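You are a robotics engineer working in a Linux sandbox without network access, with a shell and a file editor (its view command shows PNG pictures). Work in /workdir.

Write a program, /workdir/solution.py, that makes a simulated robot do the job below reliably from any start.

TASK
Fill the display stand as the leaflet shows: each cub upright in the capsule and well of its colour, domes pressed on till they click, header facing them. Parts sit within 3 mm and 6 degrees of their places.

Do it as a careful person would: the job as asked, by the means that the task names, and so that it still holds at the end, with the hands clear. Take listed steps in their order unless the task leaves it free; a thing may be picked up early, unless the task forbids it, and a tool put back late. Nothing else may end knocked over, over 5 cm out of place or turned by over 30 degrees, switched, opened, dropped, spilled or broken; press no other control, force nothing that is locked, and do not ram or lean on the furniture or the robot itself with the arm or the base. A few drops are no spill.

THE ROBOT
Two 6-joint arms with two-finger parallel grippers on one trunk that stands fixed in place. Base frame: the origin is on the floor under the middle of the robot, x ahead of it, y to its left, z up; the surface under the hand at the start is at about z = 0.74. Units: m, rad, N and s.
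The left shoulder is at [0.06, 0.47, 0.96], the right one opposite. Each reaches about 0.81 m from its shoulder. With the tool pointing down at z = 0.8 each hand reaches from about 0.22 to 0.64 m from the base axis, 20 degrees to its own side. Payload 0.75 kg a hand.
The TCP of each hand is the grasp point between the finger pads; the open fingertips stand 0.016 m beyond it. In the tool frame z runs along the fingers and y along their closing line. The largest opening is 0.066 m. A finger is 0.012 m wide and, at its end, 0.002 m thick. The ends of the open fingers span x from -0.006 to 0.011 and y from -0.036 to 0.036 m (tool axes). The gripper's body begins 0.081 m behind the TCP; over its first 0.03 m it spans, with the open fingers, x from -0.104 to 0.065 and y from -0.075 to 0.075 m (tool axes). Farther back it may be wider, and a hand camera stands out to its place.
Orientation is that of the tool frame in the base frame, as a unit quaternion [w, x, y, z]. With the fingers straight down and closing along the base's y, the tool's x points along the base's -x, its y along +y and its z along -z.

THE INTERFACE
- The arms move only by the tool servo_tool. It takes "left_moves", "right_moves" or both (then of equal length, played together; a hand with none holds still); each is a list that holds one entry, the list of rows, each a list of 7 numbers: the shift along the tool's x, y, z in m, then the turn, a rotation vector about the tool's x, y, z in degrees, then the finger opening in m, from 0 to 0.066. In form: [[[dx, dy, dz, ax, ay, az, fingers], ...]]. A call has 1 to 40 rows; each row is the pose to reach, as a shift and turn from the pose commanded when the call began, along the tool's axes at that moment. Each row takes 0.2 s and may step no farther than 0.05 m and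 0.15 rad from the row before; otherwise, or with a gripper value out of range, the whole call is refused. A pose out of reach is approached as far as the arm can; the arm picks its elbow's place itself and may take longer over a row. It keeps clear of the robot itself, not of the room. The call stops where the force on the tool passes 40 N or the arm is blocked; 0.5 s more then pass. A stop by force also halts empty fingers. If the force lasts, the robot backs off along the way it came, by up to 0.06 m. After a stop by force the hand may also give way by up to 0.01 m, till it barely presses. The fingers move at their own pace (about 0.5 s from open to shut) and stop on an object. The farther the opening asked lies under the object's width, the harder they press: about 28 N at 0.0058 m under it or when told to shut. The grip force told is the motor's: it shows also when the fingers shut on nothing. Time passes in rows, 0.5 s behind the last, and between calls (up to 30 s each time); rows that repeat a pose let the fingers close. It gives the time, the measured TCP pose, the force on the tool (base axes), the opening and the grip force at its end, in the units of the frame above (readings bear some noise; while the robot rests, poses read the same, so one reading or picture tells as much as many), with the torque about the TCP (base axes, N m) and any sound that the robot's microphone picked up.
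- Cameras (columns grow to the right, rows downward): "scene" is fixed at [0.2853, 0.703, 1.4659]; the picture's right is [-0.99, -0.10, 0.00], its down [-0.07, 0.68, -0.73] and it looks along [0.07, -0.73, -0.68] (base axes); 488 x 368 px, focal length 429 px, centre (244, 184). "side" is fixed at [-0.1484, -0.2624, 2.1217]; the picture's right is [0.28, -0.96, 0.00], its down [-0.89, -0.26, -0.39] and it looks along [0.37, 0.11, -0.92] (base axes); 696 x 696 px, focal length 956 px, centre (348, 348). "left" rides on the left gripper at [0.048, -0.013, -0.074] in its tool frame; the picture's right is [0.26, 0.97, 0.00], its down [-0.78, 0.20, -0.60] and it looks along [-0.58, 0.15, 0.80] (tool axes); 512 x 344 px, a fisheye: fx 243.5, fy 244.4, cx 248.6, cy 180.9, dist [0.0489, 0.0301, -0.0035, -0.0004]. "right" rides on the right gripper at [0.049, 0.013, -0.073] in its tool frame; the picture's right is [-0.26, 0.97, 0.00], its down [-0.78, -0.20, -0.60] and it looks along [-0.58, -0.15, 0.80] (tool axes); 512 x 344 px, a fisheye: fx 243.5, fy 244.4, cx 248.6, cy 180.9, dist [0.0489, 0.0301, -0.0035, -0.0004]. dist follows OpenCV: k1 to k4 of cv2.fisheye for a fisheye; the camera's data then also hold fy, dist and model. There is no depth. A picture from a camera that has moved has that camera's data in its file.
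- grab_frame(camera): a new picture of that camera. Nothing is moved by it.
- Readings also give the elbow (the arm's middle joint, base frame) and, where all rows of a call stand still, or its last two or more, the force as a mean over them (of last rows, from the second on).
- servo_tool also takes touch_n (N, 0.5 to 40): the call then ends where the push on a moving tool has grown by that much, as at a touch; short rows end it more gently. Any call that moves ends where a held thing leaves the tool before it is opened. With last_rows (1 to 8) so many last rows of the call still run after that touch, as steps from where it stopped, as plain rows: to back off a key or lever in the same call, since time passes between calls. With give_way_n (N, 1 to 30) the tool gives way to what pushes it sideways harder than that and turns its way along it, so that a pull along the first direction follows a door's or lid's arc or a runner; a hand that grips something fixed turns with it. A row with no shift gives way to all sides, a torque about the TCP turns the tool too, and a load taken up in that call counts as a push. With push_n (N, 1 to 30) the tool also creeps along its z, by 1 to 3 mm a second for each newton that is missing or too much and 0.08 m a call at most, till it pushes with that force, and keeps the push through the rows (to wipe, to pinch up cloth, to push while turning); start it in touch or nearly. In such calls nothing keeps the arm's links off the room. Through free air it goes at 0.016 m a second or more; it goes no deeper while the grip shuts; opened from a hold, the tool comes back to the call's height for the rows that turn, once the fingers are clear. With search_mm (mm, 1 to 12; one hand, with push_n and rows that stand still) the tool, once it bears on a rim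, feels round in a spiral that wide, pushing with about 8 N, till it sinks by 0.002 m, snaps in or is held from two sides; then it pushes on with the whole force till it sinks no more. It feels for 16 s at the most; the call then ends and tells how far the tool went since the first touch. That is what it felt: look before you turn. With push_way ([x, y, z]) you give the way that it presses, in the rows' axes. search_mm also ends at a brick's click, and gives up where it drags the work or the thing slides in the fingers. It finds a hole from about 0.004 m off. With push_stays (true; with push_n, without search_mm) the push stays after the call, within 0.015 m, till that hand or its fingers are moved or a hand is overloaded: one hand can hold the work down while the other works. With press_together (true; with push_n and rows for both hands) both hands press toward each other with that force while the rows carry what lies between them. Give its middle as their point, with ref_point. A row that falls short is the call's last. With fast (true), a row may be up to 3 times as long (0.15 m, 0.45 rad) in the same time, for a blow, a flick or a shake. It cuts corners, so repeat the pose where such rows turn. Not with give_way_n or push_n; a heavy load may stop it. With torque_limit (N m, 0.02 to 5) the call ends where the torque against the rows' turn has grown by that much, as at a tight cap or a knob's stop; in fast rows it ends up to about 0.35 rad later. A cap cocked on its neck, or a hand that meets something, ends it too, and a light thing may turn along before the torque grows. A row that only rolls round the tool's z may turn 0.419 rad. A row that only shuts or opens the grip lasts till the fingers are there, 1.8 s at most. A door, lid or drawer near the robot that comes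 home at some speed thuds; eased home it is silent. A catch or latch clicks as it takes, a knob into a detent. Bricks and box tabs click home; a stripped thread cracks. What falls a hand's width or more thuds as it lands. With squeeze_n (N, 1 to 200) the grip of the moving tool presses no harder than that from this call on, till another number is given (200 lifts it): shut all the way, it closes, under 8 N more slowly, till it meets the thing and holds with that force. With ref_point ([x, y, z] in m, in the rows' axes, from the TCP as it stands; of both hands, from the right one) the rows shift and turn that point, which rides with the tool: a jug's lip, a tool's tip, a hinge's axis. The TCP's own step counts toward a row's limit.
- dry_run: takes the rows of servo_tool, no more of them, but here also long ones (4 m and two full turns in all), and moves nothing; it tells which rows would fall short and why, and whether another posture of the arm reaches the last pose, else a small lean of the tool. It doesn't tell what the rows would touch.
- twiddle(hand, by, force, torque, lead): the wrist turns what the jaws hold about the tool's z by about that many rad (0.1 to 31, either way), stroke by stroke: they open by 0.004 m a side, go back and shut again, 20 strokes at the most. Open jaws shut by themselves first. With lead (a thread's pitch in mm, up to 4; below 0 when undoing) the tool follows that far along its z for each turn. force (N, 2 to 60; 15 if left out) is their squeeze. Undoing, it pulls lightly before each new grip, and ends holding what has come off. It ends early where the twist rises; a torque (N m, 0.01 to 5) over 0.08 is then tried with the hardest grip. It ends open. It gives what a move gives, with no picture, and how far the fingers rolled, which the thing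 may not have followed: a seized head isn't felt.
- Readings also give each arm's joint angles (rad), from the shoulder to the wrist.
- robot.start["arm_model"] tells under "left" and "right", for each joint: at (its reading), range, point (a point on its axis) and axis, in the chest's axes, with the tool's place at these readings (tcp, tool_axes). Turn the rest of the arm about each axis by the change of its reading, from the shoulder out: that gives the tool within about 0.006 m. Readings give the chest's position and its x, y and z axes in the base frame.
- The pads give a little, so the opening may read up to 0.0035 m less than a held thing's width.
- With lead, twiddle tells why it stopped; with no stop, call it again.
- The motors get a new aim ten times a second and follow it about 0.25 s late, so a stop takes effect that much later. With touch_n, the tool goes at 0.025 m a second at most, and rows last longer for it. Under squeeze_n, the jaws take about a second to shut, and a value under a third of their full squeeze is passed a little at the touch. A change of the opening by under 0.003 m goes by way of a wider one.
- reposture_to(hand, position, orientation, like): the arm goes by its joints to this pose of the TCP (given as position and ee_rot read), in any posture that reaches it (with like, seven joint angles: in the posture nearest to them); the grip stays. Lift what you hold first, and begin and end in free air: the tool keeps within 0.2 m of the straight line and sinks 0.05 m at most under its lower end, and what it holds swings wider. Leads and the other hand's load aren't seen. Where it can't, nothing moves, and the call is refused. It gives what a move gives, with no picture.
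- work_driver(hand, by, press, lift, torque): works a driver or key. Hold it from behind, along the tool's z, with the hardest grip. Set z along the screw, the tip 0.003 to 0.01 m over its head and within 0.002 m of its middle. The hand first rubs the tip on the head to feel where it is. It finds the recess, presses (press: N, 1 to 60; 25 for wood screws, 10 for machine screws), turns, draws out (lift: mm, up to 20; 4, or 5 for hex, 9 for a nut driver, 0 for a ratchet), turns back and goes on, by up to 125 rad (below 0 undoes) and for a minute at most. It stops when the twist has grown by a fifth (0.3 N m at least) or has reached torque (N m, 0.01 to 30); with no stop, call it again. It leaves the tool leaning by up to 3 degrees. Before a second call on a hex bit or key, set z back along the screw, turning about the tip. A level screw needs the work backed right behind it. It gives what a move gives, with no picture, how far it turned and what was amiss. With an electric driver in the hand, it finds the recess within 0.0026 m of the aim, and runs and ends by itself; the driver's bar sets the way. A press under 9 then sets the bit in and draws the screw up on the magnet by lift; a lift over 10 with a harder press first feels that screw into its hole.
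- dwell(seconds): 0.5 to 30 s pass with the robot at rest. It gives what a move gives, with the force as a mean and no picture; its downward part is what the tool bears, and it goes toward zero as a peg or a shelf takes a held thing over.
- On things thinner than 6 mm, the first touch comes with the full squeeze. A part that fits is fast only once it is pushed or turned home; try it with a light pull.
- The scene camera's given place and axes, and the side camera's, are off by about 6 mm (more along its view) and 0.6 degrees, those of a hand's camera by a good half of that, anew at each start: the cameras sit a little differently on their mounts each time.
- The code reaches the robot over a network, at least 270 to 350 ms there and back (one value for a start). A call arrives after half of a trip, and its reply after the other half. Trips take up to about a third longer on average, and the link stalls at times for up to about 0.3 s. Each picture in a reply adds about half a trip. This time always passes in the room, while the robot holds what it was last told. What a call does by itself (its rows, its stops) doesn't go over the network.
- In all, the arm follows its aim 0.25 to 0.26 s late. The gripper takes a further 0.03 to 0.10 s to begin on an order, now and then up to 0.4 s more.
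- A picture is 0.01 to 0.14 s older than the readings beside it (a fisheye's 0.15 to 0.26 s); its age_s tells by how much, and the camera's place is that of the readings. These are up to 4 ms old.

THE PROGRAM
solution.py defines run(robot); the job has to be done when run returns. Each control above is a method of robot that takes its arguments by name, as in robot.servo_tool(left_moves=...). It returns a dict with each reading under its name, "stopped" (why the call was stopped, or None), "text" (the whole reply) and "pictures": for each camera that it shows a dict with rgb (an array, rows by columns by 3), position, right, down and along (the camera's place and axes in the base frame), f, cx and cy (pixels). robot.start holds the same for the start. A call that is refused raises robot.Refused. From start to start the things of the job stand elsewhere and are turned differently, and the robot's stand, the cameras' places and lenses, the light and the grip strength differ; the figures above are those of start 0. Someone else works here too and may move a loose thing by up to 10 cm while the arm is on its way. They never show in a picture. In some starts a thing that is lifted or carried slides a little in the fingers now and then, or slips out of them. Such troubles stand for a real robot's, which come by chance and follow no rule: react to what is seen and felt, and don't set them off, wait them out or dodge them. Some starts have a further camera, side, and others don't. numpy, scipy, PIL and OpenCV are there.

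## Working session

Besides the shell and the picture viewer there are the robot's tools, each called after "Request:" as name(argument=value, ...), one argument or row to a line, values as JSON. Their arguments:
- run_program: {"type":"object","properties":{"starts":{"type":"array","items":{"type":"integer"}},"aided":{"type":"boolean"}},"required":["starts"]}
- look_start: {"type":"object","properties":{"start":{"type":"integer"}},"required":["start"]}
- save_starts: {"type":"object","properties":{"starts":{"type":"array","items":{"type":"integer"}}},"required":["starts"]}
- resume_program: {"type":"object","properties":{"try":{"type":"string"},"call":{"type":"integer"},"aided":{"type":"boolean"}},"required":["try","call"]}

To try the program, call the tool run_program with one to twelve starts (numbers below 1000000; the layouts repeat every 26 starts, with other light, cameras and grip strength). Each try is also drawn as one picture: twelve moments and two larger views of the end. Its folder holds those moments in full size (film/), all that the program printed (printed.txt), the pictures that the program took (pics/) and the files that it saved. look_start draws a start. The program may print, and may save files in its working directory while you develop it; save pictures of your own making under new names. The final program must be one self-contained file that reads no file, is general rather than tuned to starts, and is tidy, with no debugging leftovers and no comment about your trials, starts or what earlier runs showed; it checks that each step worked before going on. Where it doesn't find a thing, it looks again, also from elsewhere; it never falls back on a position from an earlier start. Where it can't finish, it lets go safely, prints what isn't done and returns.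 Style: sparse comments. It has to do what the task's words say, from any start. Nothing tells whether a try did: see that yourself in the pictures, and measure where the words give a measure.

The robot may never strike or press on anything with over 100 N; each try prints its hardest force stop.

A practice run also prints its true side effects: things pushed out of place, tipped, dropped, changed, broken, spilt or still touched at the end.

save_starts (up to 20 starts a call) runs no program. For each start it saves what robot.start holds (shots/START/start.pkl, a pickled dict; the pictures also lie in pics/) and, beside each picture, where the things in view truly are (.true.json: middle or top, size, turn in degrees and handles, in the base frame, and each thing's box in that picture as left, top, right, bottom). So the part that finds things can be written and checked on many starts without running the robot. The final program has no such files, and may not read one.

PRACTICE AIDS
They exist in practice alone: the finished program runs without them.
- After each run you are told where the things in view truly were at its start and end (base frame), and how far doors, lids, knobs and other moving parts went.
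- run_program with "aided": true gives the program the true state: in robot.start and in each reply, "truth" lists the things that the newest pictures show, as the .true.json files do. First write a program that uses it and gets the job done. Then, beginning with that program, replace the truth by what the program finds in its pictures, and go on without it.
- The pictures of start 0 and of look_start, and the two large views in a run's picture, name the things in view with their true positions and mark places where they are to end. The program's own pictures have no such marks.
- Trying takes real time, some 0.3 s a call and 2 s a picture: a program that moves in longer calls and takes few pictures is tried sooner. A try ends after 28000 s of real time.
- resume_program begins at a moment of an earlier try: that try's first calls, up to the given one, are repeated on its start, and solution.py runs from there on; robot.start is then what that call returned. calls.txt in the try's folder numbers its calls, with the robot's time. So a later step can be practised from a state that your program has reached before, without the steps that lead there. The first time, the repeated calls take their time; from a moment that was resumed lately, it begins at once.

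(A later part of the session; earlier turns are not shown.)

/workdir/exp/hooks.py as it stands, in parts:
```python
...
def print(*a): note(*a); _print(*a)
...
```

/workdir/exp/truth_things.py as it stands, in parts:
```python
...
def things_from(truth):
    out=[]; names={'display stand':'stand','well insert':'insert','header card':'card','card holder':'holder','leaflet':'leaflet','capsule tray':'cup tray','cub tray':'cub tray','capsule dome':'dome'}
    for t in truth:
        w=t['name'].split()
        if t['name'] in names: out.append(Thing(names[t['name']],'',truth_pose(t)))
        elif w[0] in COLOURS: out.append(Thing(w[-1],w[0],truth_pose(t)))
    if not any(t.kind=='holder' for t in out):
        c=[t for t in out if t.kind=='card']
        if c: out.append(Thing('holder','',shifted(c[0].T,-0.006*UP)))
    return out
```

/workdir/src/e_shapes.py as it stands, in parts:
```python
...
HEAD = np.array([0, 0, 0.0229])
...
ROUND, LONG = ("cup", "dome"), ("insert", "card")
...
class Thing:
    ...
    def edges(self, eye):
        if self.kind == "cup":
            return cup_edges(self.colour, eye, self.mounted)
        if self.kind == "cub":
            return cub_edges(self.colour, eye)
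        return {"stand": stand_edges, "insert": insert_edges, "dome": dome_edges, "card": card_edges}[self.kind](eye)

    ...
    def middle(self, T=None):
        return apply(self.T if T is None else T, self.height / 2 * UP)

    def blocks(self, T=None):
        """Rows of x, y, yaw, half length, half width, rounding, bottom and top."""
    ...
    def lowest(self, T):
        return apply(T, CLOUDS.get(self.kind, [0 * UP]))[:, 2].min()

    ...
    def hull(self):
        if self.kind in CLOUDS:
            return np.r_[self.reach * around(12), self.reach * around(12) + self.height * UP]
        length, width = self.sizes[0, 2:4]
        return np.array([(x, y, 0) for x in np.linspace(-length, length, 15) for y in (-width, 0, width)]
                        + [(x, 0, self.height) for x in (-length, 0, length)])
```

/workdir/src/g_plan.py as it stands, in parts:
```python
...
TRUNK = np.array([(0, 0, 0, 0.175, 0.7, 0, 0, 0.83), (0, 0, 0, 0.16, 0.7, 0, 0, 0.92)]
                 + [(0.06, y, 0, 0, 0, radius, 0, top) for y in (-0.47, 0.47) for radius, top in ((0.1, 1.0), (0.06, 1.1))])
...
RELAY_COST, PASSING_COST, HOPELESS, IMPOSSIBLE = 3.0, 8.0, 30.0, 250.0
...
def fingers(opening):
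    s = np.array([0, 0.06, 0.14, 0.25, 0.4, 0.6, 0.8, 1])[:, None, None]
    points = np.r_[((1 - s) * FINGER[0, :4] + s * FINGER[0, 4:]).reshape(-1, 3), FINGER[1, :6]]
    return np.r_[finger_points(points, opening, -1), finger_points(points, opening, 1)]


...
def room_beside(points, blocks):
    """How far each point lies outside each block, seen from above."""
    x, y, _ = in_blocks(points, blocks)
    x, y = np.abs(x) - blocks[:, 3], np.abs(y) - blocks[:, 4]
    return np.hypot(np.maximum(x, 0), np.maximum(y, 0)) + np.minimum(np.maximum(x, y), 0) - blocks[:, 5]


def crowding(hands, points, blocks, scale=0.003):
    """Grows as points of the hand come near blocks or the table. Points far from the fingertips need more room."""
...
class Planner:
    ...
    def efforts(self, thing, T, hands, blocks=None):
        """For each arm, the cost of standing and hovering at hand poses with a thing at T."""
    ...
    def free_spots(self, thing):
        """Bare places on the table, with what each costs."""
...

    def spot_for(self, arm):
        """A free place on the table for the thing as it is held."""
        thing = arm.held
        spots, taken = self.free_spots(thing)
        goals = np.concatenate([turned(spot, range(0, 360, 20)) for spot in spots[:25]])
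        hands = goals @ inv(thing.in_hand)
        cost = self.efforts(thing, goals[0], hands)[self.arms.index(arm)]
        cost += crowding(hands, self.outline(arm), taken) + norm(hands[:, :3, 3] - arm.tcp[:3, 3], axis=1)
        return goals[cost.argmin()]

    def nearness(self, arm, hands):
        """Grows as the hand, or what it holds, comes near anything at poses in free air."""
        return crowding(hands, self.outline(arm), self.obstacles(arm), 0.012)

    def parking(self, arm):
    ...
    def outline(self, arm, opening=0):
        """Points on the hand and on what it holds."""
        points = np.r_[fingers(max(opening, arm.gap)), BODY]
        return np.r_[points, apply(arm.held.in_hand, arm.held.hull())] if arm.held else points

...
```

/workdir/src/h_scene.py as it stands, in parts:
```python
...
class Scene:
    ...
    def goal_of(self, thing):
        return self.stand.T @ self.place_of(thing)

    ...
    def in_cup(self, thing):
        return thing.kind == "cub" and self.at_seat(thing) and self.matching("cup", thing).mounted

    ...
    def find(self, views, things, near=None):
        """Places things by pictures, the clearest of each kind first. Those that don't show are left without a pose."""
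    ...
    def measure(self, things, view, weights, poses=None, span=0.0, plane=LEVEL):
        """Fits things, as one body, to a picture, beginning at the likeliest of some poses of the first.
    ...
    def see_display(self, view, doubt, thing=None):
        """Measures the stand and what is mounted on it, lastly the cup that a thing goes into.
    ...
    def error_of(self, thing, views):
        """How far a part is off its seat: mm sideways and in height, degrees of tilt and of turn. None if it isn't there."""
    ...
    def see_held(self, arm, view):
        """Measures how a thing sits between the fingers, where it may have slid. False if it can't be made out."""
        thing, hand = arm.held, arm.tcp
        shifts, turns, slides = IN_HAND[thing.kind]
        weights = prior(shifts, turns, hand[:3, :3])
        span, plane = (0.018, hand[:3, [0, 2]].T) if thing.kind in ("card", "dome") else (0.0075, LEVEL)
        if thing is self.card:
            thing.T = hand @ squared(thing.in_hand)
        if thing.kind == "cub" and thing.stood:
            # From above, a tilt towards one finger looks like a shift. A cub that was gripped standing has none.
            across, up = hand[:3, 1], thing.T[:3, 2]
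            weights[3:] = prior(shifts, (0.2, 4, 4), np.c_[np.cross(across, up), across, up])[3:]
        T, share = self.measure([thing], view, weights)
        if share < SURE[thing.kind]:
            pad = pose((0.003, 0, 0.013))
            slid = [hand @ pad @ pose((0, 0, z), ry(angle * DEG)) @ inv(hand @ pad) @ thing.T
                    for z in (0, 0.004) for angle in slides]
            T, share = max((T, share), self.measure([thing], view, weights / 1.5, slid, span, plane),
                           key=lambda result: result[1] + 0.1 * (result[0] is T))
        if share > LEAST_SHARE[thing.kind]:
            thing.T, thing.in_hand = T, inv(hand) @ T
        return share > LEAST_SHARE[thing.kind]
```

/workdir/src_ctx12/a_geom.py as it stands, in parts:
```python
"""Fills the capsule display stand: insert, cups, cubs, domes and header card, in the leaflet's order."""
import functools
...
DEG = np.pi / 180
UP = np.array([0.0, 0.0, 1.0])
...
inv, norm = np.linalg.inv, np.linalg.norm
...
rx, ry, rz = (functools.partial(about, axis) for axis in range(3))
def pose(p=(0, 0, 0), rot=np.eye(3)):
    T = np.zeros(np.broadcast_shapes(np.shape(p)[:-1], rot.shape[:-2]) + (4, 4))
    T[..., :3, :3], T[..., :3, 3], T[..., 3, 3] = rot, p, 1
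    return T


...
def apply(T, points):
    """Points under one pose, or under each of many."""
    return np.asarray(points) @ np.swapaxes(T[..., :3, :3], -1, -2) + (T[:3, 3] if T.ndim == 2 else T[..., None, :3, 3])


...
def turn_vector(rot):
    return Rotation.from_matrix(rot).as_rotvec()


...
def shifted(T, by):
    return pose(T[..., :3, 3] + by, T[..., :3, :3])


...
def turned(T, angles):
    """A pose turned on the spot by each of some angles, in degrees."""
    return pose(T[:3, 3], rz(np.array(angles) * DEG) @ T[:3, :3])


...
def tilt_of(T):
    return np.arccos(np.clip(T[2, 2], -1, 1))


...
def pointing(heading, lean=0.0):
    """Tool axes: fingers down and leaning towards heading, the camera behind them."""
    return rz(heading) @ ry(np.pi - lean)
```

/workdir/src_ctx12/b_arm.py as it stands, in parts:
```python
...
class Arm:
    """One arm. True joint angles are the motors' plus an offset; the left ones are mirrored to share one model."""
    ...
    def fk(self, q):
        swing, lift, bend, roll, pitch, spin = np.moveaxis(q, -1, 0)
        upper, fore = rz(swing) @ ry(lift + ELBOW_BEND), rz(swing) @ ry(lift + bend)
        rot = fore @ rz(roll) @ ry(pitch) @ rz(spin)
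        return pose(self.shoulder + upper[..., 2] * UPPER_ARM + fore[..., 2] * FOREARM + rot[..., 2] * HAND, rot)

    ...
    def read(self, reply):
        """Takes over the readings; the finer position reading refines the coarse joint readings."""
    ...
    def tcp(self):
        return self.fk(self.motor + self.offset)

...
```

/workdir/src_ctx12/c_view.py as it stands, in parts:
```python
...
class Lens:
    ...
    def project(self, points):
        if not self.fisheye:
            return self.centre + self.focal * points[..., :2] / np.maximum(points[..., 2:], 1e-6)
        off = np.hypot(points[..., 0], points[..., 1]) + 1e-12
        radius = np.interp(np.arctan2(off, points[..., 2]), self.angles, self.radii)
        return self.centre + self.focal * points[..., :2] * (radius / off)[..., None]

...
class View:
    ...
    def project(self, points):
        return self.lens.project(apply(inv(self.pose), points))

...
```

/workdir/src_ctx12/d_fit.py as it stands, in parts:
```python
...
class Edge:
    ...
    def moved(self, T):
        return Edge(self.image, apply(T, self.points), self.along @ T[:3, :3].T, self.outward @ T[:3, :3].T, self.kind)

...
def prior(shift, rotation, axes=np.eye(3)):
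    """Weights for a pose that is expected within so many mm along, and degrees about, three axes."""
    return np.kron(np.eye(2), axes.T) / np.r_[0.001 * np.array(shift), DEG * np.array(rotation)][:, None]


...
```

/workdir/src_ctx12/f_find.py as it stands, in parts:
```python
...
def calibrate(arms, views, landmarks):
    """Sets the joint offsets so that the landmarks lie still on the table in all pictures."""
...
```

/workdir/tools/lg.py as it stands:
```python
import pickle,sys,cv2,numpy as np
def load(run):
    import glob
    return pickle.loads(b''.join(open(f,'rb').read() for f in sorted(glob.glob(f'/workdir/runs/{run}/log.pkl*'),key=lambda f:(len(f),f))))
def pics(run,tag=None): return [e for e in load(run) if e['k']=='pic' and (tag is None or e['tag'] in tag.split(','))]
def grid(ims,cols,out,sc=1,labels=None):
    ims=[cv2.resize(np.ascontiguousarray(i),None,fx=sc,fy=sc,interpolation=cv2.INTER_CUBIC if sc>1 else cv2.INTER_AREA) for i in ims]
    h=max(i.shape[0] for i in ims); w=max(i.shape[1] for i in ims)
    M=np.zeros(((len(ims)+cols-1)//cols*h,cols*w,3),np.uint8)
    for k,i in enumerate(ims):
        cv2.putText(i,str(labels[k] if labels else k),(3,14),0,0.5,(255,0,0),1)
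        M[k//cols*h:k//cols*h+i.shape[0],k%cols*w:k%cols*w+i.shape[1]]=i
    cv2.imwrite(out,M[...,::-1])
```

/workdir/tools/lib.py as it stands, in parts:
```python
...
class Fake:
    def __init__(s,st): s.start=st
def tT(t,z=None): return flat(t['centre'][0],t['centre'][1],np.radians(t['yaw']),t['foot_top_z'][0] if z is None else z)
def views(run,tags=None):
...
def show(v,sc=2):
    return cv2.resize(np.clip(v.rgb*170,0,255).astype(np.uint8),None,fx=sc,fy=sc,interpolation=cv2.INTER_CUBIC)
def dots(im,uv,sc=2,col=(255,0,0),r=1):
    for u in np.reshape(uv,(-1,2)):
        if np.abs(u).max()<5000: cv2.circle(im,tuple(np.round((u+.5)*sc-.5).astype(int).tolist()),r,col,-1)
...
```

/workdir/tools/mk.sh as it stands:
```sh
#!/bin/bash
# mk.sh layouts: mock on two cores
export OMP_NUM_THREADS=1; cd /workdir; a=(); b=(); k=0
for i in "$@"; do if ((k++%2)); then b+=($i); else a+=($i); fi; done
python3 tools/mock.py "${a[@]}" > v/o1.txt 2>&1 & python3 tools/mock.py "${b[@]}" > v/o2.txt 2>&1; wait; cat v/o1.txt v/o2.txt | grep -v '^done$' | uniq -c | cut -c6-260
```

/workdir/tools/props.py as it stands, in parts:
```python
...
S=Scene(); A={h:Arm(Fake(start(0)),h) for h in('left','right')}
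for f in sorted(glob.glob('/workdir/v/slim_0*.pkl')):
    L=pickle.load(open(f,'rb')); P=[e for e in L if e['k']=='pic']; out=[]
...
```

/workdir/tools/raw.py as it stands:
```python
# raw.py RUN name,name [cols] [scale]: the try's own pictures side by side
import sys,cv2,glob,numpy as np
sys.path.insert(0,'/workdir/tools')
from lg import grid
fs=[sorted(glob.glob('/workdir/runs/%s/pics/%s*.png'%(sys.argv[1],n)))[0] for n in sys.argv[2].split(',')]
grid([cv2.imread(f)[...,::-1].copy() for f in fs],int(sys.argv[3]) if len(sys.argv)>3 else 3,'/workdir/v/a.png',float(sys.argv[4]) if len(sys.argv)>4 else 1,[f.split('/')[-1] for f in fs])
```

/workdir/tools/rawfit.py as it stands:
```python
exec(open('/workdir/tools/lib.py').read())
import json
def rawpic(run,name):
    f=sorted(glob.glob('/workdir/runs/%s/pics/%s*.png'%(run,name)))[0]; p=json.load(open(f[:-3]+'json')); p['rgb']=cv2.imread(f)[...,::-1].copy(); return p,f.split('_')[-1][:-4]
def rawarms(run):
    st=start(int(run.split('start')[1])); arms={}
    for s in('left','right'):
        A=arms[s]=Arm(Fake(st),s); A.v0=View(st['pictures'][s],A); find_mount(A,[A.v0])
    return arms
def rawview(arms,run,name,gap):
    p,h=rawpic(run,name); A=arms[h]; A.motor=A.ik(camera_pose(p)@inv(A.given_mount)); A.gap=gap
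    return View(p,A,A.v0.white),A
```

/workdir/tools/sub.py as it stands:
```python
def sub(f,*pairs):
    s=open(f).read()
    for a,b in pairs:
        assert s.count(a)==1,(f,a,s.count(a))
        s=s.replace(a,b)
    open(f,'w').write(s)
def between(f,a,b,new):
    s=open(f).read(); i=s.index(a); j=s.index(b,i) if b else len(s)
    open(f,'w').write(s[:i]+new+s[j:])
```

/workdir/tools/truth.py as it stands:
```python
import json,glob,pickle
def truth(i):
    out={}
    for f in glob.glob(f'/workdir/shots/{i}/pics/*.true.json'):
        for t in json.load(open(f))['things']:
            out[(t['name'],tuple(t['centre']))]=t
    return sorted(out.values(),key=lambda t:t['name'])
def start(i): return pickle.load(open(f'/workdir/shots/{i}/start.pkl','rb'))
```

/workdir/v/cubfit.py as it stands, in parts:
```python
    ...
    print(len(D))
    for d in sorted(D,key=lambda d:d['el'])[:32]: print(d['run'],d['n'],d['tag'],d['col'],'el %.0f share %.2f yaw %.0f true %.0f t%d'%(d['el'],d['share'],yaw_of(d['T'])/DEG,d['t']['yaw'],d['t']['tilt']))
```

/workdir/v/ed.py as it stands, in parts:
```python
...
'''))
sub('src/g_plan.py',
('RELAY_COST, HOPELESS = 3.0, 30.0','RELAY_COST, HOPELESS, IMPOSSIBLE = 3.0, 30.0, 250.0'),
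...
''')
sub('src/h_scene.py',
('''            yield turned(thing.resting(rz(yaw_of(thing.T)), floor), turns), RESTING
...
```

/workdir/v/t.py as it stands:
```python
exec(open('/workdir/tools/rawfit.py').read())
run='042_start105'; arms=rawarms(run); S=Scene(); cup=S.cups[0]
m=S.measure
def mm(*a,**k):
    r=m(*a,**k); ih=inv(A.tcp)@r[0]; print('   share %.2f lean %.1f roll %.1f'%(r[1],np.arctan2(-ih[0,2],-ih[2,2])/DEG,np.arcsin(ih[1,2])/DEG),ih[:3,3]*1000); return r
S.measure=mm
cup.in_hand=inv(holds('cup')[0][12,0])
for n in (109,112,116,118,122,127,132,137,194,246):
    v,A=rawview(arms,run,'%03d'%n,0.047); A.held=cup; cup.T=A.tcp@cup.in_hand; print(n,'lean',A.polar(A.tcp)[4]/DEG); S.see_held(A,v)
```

```bash
cd /workdir; export OMP_NUM_THREADS=1; cat > /tmp/p4.py <<'E'
exec(open('/workdir/tools/sub.py').read())
sub('src/h_scene.py',("""            T, share = max((T, share), self.measure([thing], view, weights / 1.5, slid, span, plane),
                           key=lambda result: result[1] + 0.1 * (result[0] is T))
""","""            other, other_share = self.measure([thing], view, weights / 1.5, slid, span, plane)
            # A cup's lip looks much the same from just below as from just above.
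            mirrored = thing.kind == "cup" and apply(inv(other), view.pose[:3, 3])[2] < thing.height
            if other_share > share + 0.1 and not mirrored:
                T, share = other, other_share
"""))
between('src/g_plan.py',"    def spot_for(self, arm):","    def nearness(self, arm, hands):",'''    def spot_for(self, arm):
        """A free place on the table for the held thing: upright or, if the hand can't manage that, as it hangs under it."""
        thing = arm.held
        (spots, taken), hanging = self.free_spots(thing), pose(rot=pointing(0.0) @ thing.in_hand[:3, :3])
        for rest in (np.eye(4), shifted(hanging, -thing.lowest(hanging) * UP)):
            goals = np.concatenate([turned(spot, range(0, 360, 20)) for spot in spots[:25]]) @ rest
            hands = goals @ inv(thing.in_hand)
            cost = self.efforts(thing, goals[0], hands)[self.arms.index(arm)]
            cost += crowding(hands, self.outline(arm), taken) + norm(hands[:, :3, 3] - arm.tcp[:3, 3], axis=1)
            if cost.min() < HOPELESS or thing.kind in LONG:
                break
        return goals[cost.argmin()]

''')
E
python3 /tmp/p4.py; python3 v/t.py | head -24; ls runs/042_start111/pics/*.png | tail -32 | sed 's/.*pics.//' | tr '\n' ' '; echo;  ls runs/042_start109/pics/*.png | tail -32 | sed 's/.*pics.//' | tr '\n' ' '; echo; ls runs/042_start108/pics/*.png | sed -n 55,110p | sed 's/.*pics.//;s/.png//' | tr '\n' ' '
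```

```text
109 lean 44.229396287210484
   share 0.62 lean 45.0 roll -3.1 [16.843  0.804 25.032]
112 lean 44.05952970168224
   share 0.62 lean 46.4 roll -3.2 [17.809  0.913 24.999]
116 lean 45.78787972244135
   share 0.58 lean 45.7 roll -2.8 [17.719  0.656 24.53 ]
   share 0.66 lean 75.0 roll -6.4 [22.654  1.959 19.776]
118 lean 45.458780062038265
   share 0.57 lean 45.5 roll -2.7 [17.592  0.549 24.635]
   share 0.68 lean 75.1 roll -6.3 [22.637  1.928 19.728]
122 lean 45.521516994909696
   share 0.58 lean 45.7 roll -2.7 [17.717  0.552 24.52 ]
   share 0.67 lean 75.1 roll -6.2 [22.685  1.883 19.687]
127 lean 76.51412360331452
   share 0.65 lean 45.1 roll -3.5 [16.798  0.966 25.463]
132 lean 74.7918959465815
   share 0.64 lean 44.8 roll -3.5 [16.28   0.999 26.188]
137 lean 75.04878754834445
   share 0.60 lean 45.8 roll -4.1 [17.814  1.455 24.143]
   share 0.70 lean 74.8 roll -7.1 [22.832  2.404 19.043]
194 lean 75.39415024862782
   share 0.57 lean 45.3 roll -7.9 [19.214  2.439 24.888]
   share 0.58 lean 45.7 roll -8.6 [19.07   2.822 25.51 ]
246 lean 76.88557314426126
410_right.png 412_right.png 416_right.png 420_right.png 422_right.png 428_right.png 431_right.png 432_right.png 435_right.png 437_right.png 440_right.png 442_right.png 446_right.png 450_right.png 453_left.png 456_left.png 464_left.png 467_right.png 479_right.png 480_left.png 481_left.png 483_right.png 484_left.png 486_right.png 487_left.png 489_right.png 490_left.png 492_right.png 493_left.png 497_right.png 498_left.png 499_left.png 
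380_right.png 384_right.png 388_right.png 390_right.png 392_right.png 400_right.png 402_right.png 403_right.png 406_right.png 408_right.png 411_right.png 419_right.png 420_right.png 423_left.png 426_left.png 432_left.png 437_right.png 441_right.png 452_right.png 453_left.png 454_left.png 456_right.png 457_left.png 459_right.png 460_left.png 462_right.png 463_left.png 465_right.png 466_left.png 470_right.png 471_left.png 472_left.png 
164_left 165_left 168_left 170_left 173_left 176_left 180_left 184_left 186_left 193_left 195_left 196_left 199_left 201_left 204_left 209_left 211_left 213_left 216_left 223_left 225_left 235_left 237_left 243_left 245_left 246_left 248_left 252_left 255_left 262_left 264_left 266_left 274_left 275_left 277_left 278_left 280_left 285_left 287_left 290_left 297_left 299_left 302_left 304_left 313_left 314_left 316_left 317_left 319_left 323_left 326_left 330_left 333_left 341_left 343_left 345_left 
```

View /workdir/runs/042_start109/film.png

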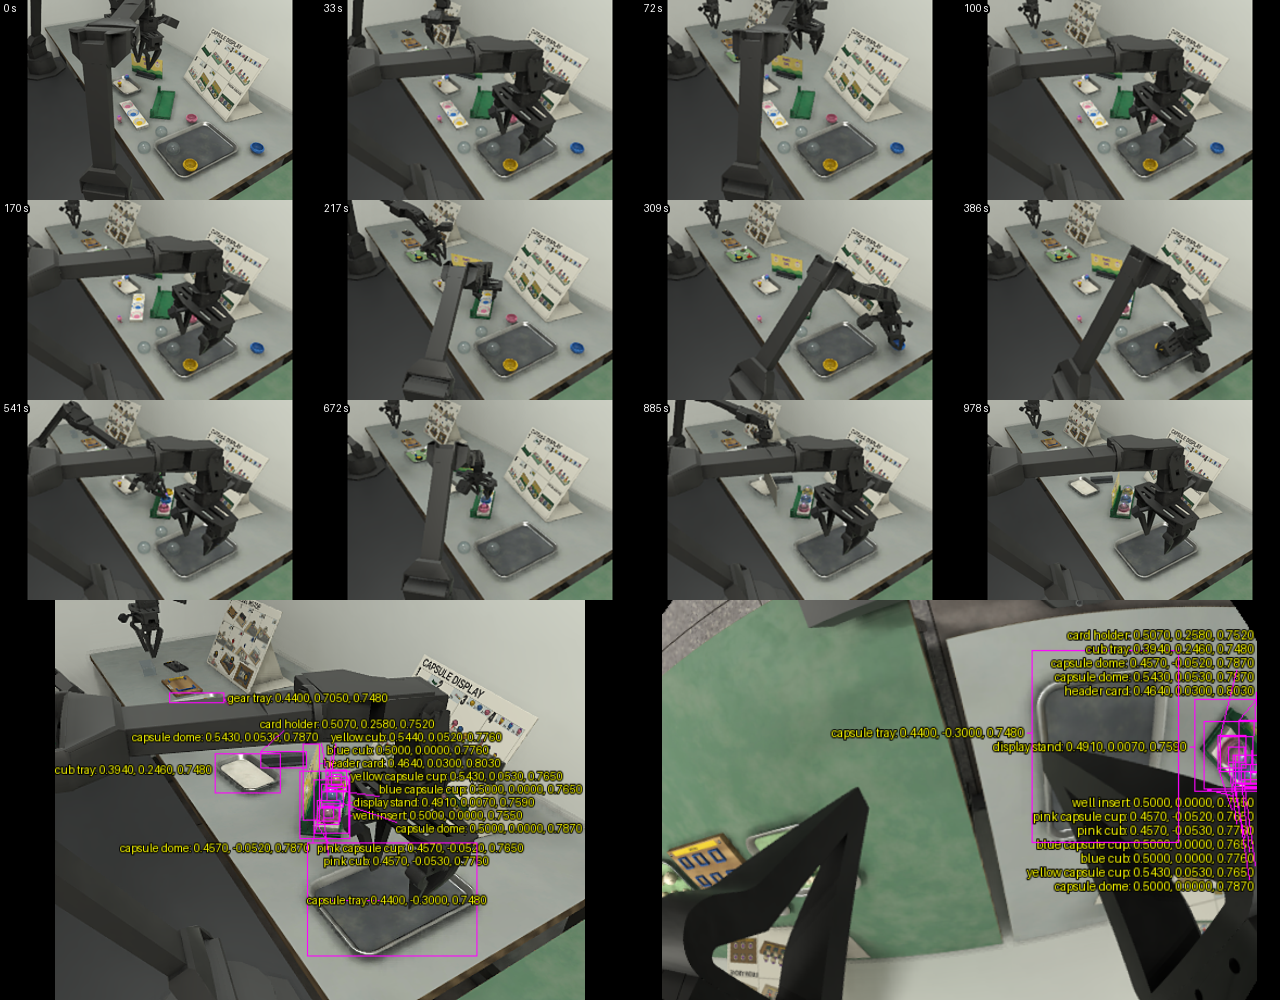

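```bash
cd /workdir; python3 tools/raw.py 042_start109 423,426,432,437,441,453 3 0.9; for n in 423_left 426_left 432_left; do cut -c1-140 runs/042_start109/pics/$n.json; done; export OMP_NUM_THREADS=1; cat > v/t2.py <<'E'
exec(open('/workdir/tools/lib.py').read())
S=Scene(); A={h:Arm(Fake(start(0)),h) for h in('left','right')}
for f in sorted(glob.glob('/workdir/v/slim_0*.pkl')):
    L=pickle.load(open(f,'rb')); P=[e for e in L if e['k']=='pic']
    for i,e in enumerate(P):
        if e['tag']=='pick' and e.get('held')==11:
            g=lambda Q,n:([t for q in Q for t in q['truth'] or [] if t['name']==n]+[None])[0]
            h0,h1,h2=g(P[:i][::-1],'card holder'),g([e],'card holder'),g(P[i+1:][::-1],'card holder'); c=g([e],'header card'); c2=g(P[i+1:],'header card')
            a=A[e['h']]; H=inv(e['state'][11][2])@a.fk(e['q']+e['off']); H0=inv(P[i-1]['state'][11][2])@a.fk(e['q']+e['off'])
            d=lambda h:'-' if not(h and h0) else '%2.0f/%2.0f'%(norm(np.subtract(h['centre'],h0['centre']))*1000,h['yaw']-h0['yaw'])
            if abs(H[0,3])>0.04 or d(h2) not in('-',' 0/ 0'): print(f[16:-4],e['n'],'x %.0f skew %.0f'%(H[0,3]*1000,np.arcsin(H0[2,1])/DEG),'card',c and (c['foot_top_z'][0],c['tilt']),c2 and c2['tilt'],'holder',d(h1),d(h2))
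E
python3 v/t2.py
```

```text
{"position": [0.4036, 0.2072, 0.9678], "right": [-0.6213, 0.7758, -0.1102], "down": [0.2894, 0.3578, 0.8878], "along": [0.7283, 0.5197, -0.4
{"position": [0.5506, 0.2723, 0.9207], "right": [0.7484, 0.6531, 0.1157], "down": [0.4656, -0.6415, 0.6097], "along": [0.4723, -0.4024, -0.7
{"position": [0.5466, 0.2699, 0.9574], "right": [0.7453, 0.6559, 0.1195], "down": [0.4728, -0.6463, 0.5989], "along": [0.4701, -0.3899, -0.7
034_start13 374 x -52 skew 1 card (0.797, 3) 1 holder  1/-1  1/-1
034_start14 414 x 23 skew 1 card (0.802, 2) 1 holder  0/-1  0/-1
034_start15 351 x -19 skew -0 card (0.798, 2) 1 holder  0/-1  0/-1
034_start16 377 x -53 skew 1 card (0.793, 4) 1 holder  0/ 0  0/ 0
034_start17 164 x -98 skew -13 card (0.793, 10) 24 holder  4/-1  4/-1
034_start9 404 x -48 skew -18 card (0.802, 17) 1 holder  2/ 0  2/ 0
035_start20 64 x -49 skew -18 card (0.795, 14) 1 holder 21/ 0  7/-1
035_start22 52 x 46 skew 4 card (0.8, 2) 1 holder  0/ 0  0/ 0
035_start9 53 x -47 skew -18 card (0.799, 16) 1 holder  4/ 1  4/ 1
036_start17 181 x -97 skew -18 card (0.793, 14) 1 holder 20/ 4  8/ 4
036_start20 416 x -47 skew 25 card (0.797, 18) 6 holder 10/ 8 10/ 8
036_start22 549 x 50 skew 5 card (0.795, 6) 1 holder  0/ 0  0/ 0
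037_start17 177 x -99 skew -18 card (0.792, 14) 1 holder  7/ 0  7/ 0
037_start21 371 x -52 skew 0 card (0.803, 3) 1 holder  0/ 1  0/ 1
037_start30 246 x -19 skew -1 card (0.799, 4) 1 holder  1/ 0  1/ 0
037_start35 459 x -34 skew -20 card (0.813, 19) 2 holder  6/ 0  6/ 0
037_start38 402 x -69 skew 2 card (0.795, 4) 0 holder  0/ 0  0/ 0
037_start46 395 x -64 skew -20 card (0.799, 18) 6 holder  4/-2  4/-2
038_start29 816 x -32 skew -0 card (0.795, 3) 2 holder  3/ 0  3/ 0
040_start22 658 x 36 skew 13 card (0.794, 9) 1 holder  6/ 0  6/ 0
040_start54 446 x -39 skew 1 card (0.798, 3) 1 holder  1/ 1  1/ 1
040_start59 407 x -67 skew 1 card (0.797, 3) 1 holder  1/-1  1/-1
040_start61 396 x -34 skew -19 card (0.804, 18) 4 holder  2/ 0  2/ 0
040_start64 471 x -48 skew -0 card (0.798, 3) 1 holder  1/-1  1/-1
040_start69 172 x -98 skew -18 card (0.793, 15) 1 holder  4/-1  4/-1
041_start52 476 x -53 skew 0 card (0.795, 2) 1 holder  0/-1  0/-1
041_start57 379 x 64 skew 5 card (0.791, 3) 1 holder  1/ 1  1/ 1
041_start57 509 x -87 skew 5 card (0.803, 6) 3 holder -  0/ 0
041_start68 426 x -54 skew 1 card (0.8, 3) 1 holder  0/ 0  0/ 0
041_start74 538 x 50 skew 9 card (0.803, 12) 1 holder  2/-2  2/-2
041_start90 421 x -49 skew 0 card (0.8, 2) 2 holder  0/ 0  0/ 0
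```

View /workdir/v/a.png

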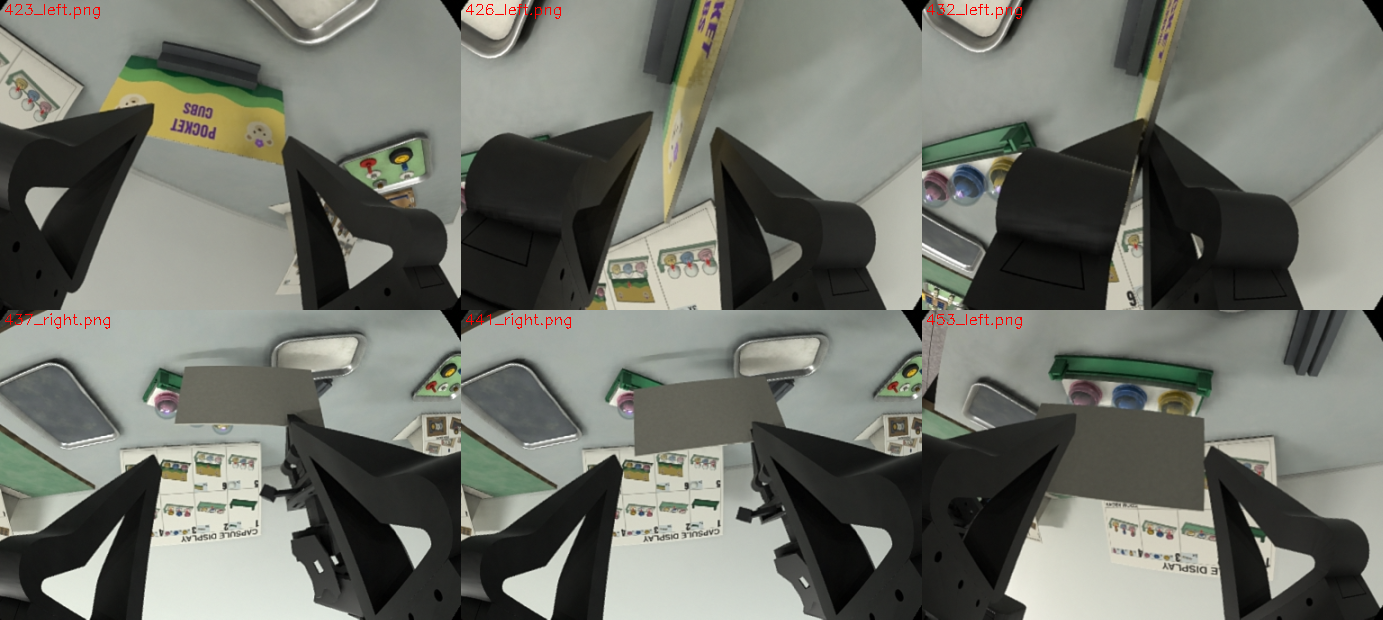

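```bash
cd /workdir; grep -n "hull()" src/*.py; python3 tools/raw.py 042_start108 243,252,255,262,266,274,278,280,285,290,297,299 4 0.7
```

```text
src/f_find.py:114:    return view.clear(view.project(apply(thing.T, thing.hull()))).mean()
src/g_plan.py:214:        total += crowding(spots, card.hull(), self.blocks(card), 0.012)[:, None, None]
src/g_plan.py:232:            leg.cost += norm(spot[:3, 3] - thing.T[:3, 3]) + crowding(spot, thing.hull() + 0.004 * UP, taken, 0.004)
src/g_plan.py:286:            if room_beside(apply(shifted(thing.T, shift * away), thing.hull()), blocks).min() > 0.01:
src/g_plan.py:331:        return np.r_[points, apply(arm.held.in_hand, arm.held.hull())] if arm.held else points
```

View /workdir/v/a.png

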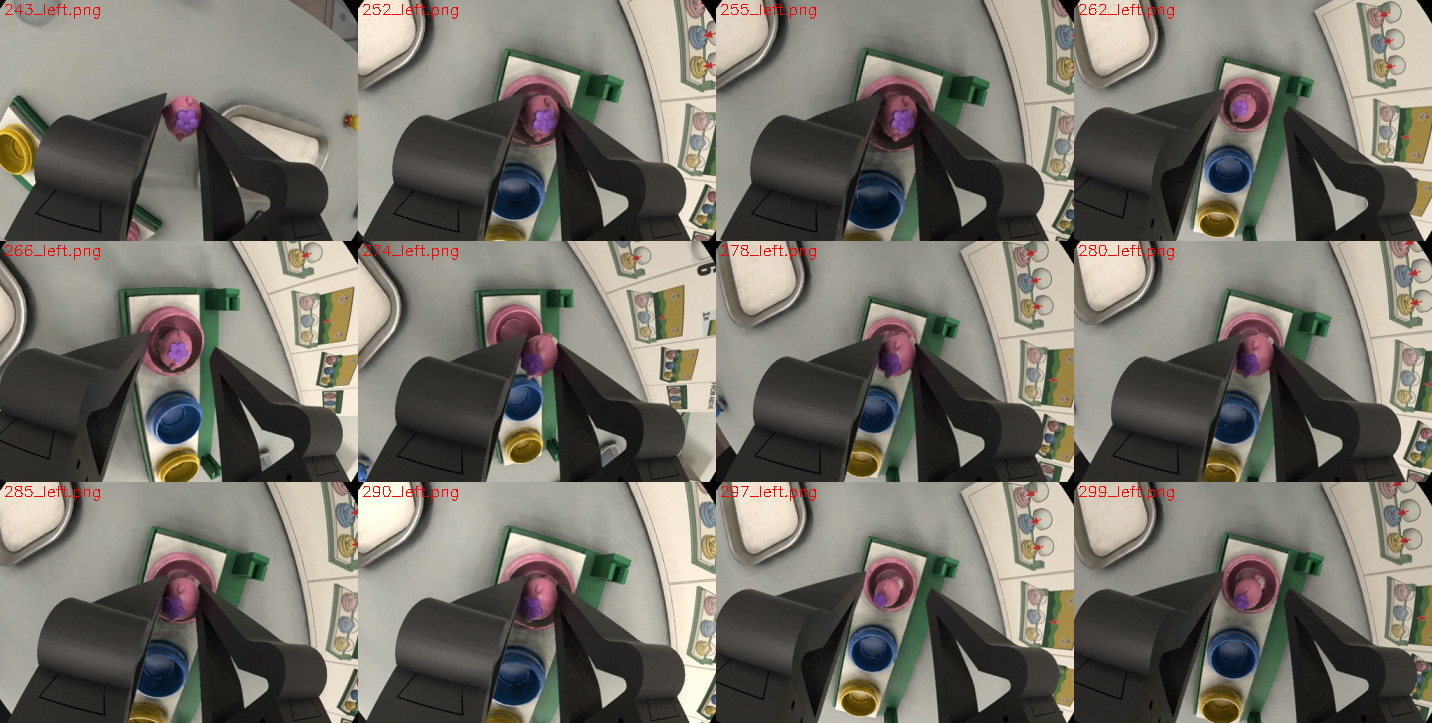

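```bash
cd /workdir; export OMP_NUM_THREADS=1; cat >> tools/rawfit.py <<'E'
def rawcal(run,arms):
    S=Scene(); V=[]
    for f in sorted(glob.glob('/workdir/runs/%s/pics/*.png'%run)):
        n=f.split('/')[-1]
        if n.startswith('000'): continue
        if 'scene' in n: break
        V.append(rawview(arms,run,n[:-4],0.066)[0])
    S.find(V,[S.stand,S.insert]); calibrate(list(arms.values()),V,[S.stand,S.insert]); return S
E
cat > v/t.py <<'E'
exec(open('/workdir/tools/rawfit.py').read())
run='042_start108'; arms=rawarms(run); S=rawcal(run,arms)
for t in (S.insert,*S.cups): t.mounted=True; t.T=S.goal_of(t)
cub=S.cubs[0]; ims=[]
m=S.measure
def mm(*a,**k):
    r=m(*a,**k); print('   ',a[0][0],'share %.2f'%r[1]); return r
S.measure=mm
for n in (262,264,266,297):
    v,A=rawview(arms,run,'%03d'%n,0.04); cub.T=S.goal_of(cub); S.see_display(v,12); S.see_display(v,3,cub); print(n,S.error_of(cub,[v]))
    im=show(v,5); c=(v.project(cub.middle())*5).astype(int); ims.append(im[c[1]-170:c[1]+170,c[0]-170:c[0]+170].copy())
    for ed in cub.edges(apply(inv(cub.T),v.pose[:3,3])): dots(im,v.project(apply(cub.T,ed.points)),5,r=1)
    ims.append(im[c[1]-170:c[1]+170,c[0]-170:c[0]+170])
grid(ims[::2]+ims[1::2],4,'/workdir/v/a.png',1,['']*8)
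E
python3 v/t.py
```

```text
    stand share 0.83
    stand share 0.84
    pink cup share 0.83
    pink cub share 0.89
262 [  2.765   1.126  14.626 -18.111]
    stand share 0.82
    stand share 0.82
    pink cup share 0.87
    pink cub share 0.87
264 [  2.834   1.348  15.591 -18.051]
    stand share 0.81
    stand share 0.81
    pink cup share 0.87
    pink cub share 0.83
266 [  2.76    0.501  16.378 -18.466]
    stand share 0.81
    stand share 0.81
    pink cup share 0.77
    pink cub share 0.23
297 None
```

View /workdir/v/a.png

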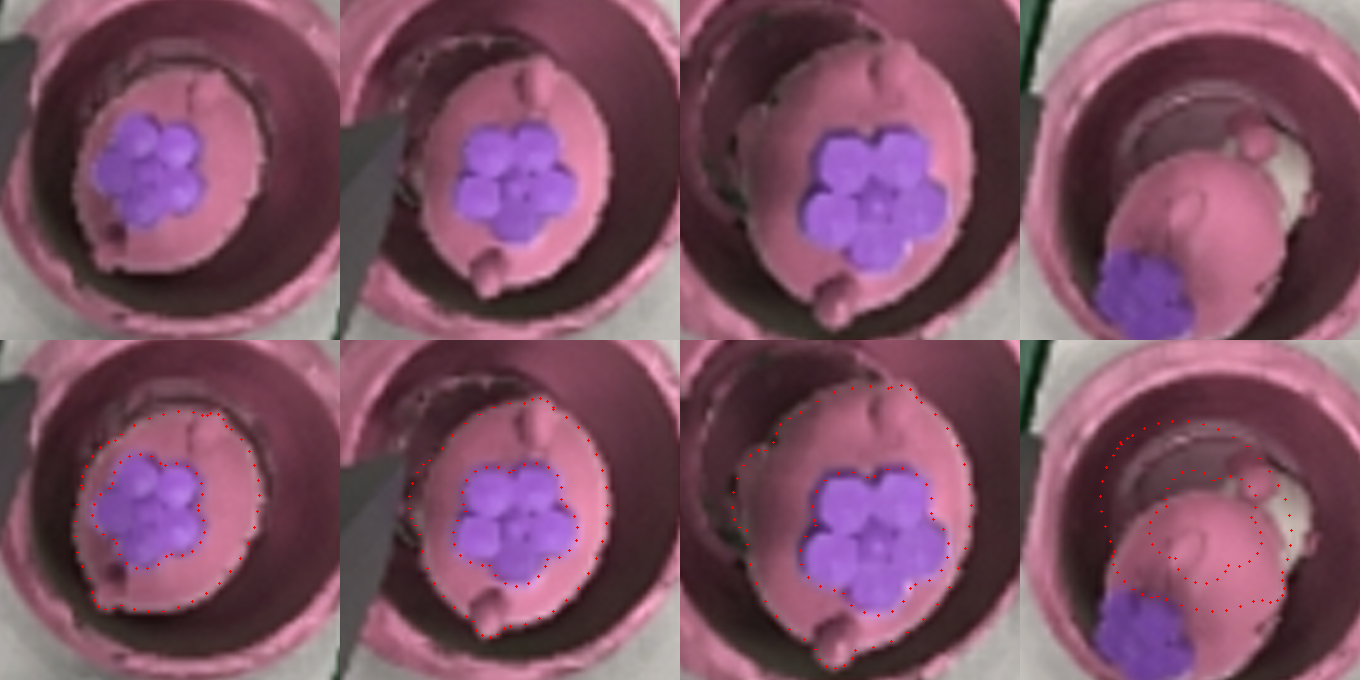

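```bash
cd /workdir; export OMP_NUM_THREADS=1; cat > v/t.py <<'E'
exec(open('/workdir/tools/rawfit.py').read())
run='042_start108'; arms=rawarms(run); S=rawcal(run,arms)
for t in (S.insert,*S.cups): t.mounted=True; t.T=S.goal_of(t)
cub=S.cubs[0]; ims=[]
v,A=rawview(arms,run,'255',0.02); S.see_display(v,12); S.see_display(v,3,cub); ih=inv(A.tcp)@S.goal_of(cub)
for n in (243,248,252,255,274,280,285,290):
    v,A=rawview(arms,run,'%03d'%n,0.02); cub.T=A.tcp@ih; H=A.tcp
    if n!=243: S.see_display(v,8); S.see_display(v,3,cub)
    P=[cub.T@pose(HEAD)@pose(rot=rx(a*DEG)@ry(b*DEG)@rz(c*DEG))@pose(-HEAD) for a in range(-20,21,10) for b in range(-30,31,10) for c in (-20,0,20)]
    T,sh=S.measure([cub],v,prior((4,4,4),(8,8,8)),P,0.006); cub.T=T; d=inv(S.goal_of(cub))@T
    print(n,'%.2f'%sh,'foot',d[:3,3]*1000,'rot',turn_vector(d[:3,:3])/DEG,'roll in hand %.1f'%(np.arcsin(T[:3,2]@H[:3,1])/DEG))
    im=show(v,4); c=(v.project(cub.middle())*4).astype(int)
    for ed in cub.edges(apply(inv(cub.T),v.pose[:3,3])): dots(im,v.project(apply(cub.T,ed.points)),4,r=1)
    ims.append(im[c[1]-170:c[1]+170,c[0]-170:c[0]+170])
grid(ims,4,'/workdir/v/a.png',1,['']*8)
E
python3 v/t.py
```

```text
243 0.86 foot [  54.805 -139.253   27.261] rot [  0.484   0.319 123.225] roll in hand 0.0
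248 0.68 foot [-0.955  3.646 23.447] rot [ 5.237  2.266 -0.851] roll in hand -5.1
252 0.79 foot [-0.915  0.655  9.666] rot [0.892 0.542 1.066] roll in hand -0.9
255 0.80 foot [-1.149  1.095  0.455] rot [2.009 0.394 0.415] roll in hand -1.7
274 0.74 foot [ 1.469 12.994 58.963] rot [ 46.753 -15.127  51.343] roll in hand -26.9
280 0.74 foot [-6.093 10.38  31.529] rot [35.674  2.297 66.663] roll in hand -28.4
285 0.73 foot [-6.064  9.365 17.81 ] rot [37.321  4.58  64.358] roll in hand -28.8
290 0.75 foot [-6.114  8.232  6.019] rot [21.427 22.016 -5.1  ] roll in hand -23.5
```

View /workdir/v/a.png

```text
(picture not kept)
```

```bash
cd /workdir; grep -n "mirrored\b" src/h_scene.py; grep -n "hanging" src/g_plan.py | head -3; grep -n "def hull" -A7 src/e_shapes.py; grep -n "stood" src/*.py; ls runs | tail -3; ps aux | grep -c mock.py
```

```text
260:            mirrored = thing.kind == "cup" and apply(inv(other), view.pose[:3, 3])[2] < thing.height
261:            if other_share > share + 0.1 and not mirrored:
293:        (spots, taken), hanging = self.free_spots(thing), pose(rot=pointing(0.0) @ thing.in_hand[:3, :3])
294:        for rest in (np.eye(4), shifted(hanging, -thing.lowest(hanging) * UP)):
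140:    def hull(self):
141-        if self.kind in CLOUDS:
142-            return np.r_[self.reach * around(12), self.reach * around(12) + self.height * UP]
143-        length, width = self.sizes[0, 2:4]
144-        return np.array([(x, y, 0) for x in np.linspace(-length, length, 15) for y in (-width, 0, width)]
145-                        + [(x, 0, self.height) for x in (-length, 0, length)])
src/e_shapes.py:92:        self.in_hand, self.mounted, self.stood, self.absent = None, False, False, []
src/g_plan.py:241:        A lying cub may have to be turned on the table before it can be stood up."""
src/h_scene.py:249:        if thing.kind == "cub" and thing.stood:
src/i_job.py:230:        thing.stood = tilt_of(thing.T) < 4 * DEG
042_start111
042_start112
042_start113
1
```

```bash
cd /workdir; export OMP_NUM_THREADS=1; cat > /tmp/p5.py <<'E'
exec(open('/workdir/tools/sub.py').read())
sub('src/e_shapes.py',("""    def hull(self):
""","""    def hull(self):
        \"\"\"Points round the thing. The card gets room below, as it may droop between the fingers.\"\"\"
"""),
("""        length, width = self.sizes[0, 2:4]
        return np.array([(x, y, 0) for""","""        (length, width), bottom = self.sizes[0, 2:4], -0.035 * (self.kind == "card")
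        return np.array([(x, y, bottom) for"""))
sub('src/i_job.py',("thing.stood = tilt_of(thing.T) < 4 * DEG","thing.stood = tilt_of(thing.T) < 4 * DEG and not self.scene.in_cup(thing)"))
E
grep -q "may droop" src/e_shapes.py || python3 /tmp/p5.py; ./build.sh; sed -n 80,140p tools/mock.py
```

```text
Scene.find=find; Scene.measure=measure
_init=Job.__init__
def init(s,r): r.job=s; _init(s,r)
Job.__init__=init
_nl=Planner.next_leg
def nl(s,t,*a):
    leg=_nl(s,t,*a); R.legs.append('%s%s%s%.0f'%(t.colour[:1],t.kind[:3],leg.arm.side[0].upper(),leg.cost)); R.__dict__.setdefault('notes',[]).extend(['%.0f/%.0f'%(np.degrees(np.arctan2(-leg.hold[2,0],-leg.hold[2,2])),np.degrees(np.arcsin(abs(leg.hold[0,1]))))]*(t.kind=='cub'))
    if leg.cost>10 and os.environ.get('WHY'):
        pick,place=(s.ends(t,T,s.blocks(t,T)) for T in (t.T,a[0])); H=t.T@leg.hold; bl=s.blocks(t,t.T)
        near=sorted((room_beside(t.middle(),o.blocks()).min(),str(o)) for o in s.scene.things if o is not t and o.T is not None)[:2]
        print('  %s at %s pick %.0f place %.0f | lean %.0f slack %.2f strain %.0f fing %.0f body %.0f'%(t,t.middle().round(3),pick.min(),place.min(),np.degrees(np.arctan2(-leg.hold[2,0],-leg.hold[2,2])),leg.arm.slack(shifted(H,.054*UP)),straining(leg.arm,shifted(H,.054*UP)),crowding(H[None],fingers(PINCH[t.kind][3]),bl)[0],crowding(H[None],BODY,bl)[0]),' '.join('%s %.0f'%(n,d*1000) for d,n in near))
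    return leg
Planner.next_leg=nl
if os.path.exists('/workdir/tools/mock_more.py'): exec(open('/workdir/tools/mock_more.py').read())
for i in [int(a) for a in sys.argv[1:]]:
    R=Mock(i); R.legs=[]; t=time.time()
    try: (globals().get('run') or work)(R)
    except Exception: print('\n'.join(l for l in traceback.format_exc().split('\n') if not l.startswith('    '))[-300:])
    print(i,'n',R.n,'slack %.2f'%R.worst['slack'],*['%s %.0f %s'%(k,R.worst[k][0]*1000,'/'.join(w[:5] for w in R.worst[k][1])) for k,l in (('d',.05),('f',.11)) if R.worst[k][0]<l],' '.join(l for l in R.legs if not l[-1] in '0123' or l[-2].isdigit()),'legs',len(R.legs),'%.0fs'%(time.time()-t),*R.__dict__.get('notes',[]))
```

```bash
cd /workdir; export OMP_NUM_THREADS=1; cp tools/mock_more.py /tmp/mm_old.py 2>/dev/null; cat >> tools/mock_more.py <<'E'
_route=Planner.route
def route(s,arm,goal,opening):
    P=_route(s,arm,goal,opening); c=arm.held
    if c and c.kind=='card' and os.environ.get('CARD'):
        pts=apply(P@c.in_hand,c.hull()*(1,1,0)); b=s.blocks(c)[len(TRUNK):]; moved=norm((pts-pts[0])[...,:2],axis=-1)>0.01
        over=(room_beside(pts,b)<0.005)&moved[...,None]; gap=np.where(over,pts[...,2:]-b[:,7],9).min()
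        if gap<0.06: print('  card clears by %.0f'%(gap*1000),traceback.extract_stack()[-3].name)
    return P
Planner.route=route
E
CARD=1 tools/mk.sh 5 17 9 22 20 8
```

```text
 1   card clears by 53 hand_over
 1   card clears by 50 bring_over
 1 5 n 45 slack 0.24 carL13 passl99 legs 2 10s
 1   card clears by 50 bring_over
 1 9 n 44 slack -0.31 carL27 passl99 legs 2 8s
 1   card clears by 50 bring_over
 1 20 n 44 slack -0.10 carL19 passl99 legs 2 10s
 1   card clears by 50 bring_over
 1 17 n 45 slack 0.22 carL19 passl99 legs 2 11s
 1   card clears by 54 hand_over
 1   card clears by 50 bring_over
 1 22 n 45 slack -0.15 carL14 passl99 legs 2 8s
 1   card clears by 50 bring_over
 1 8 n 34 slack 1.53  legs 1 6s
```

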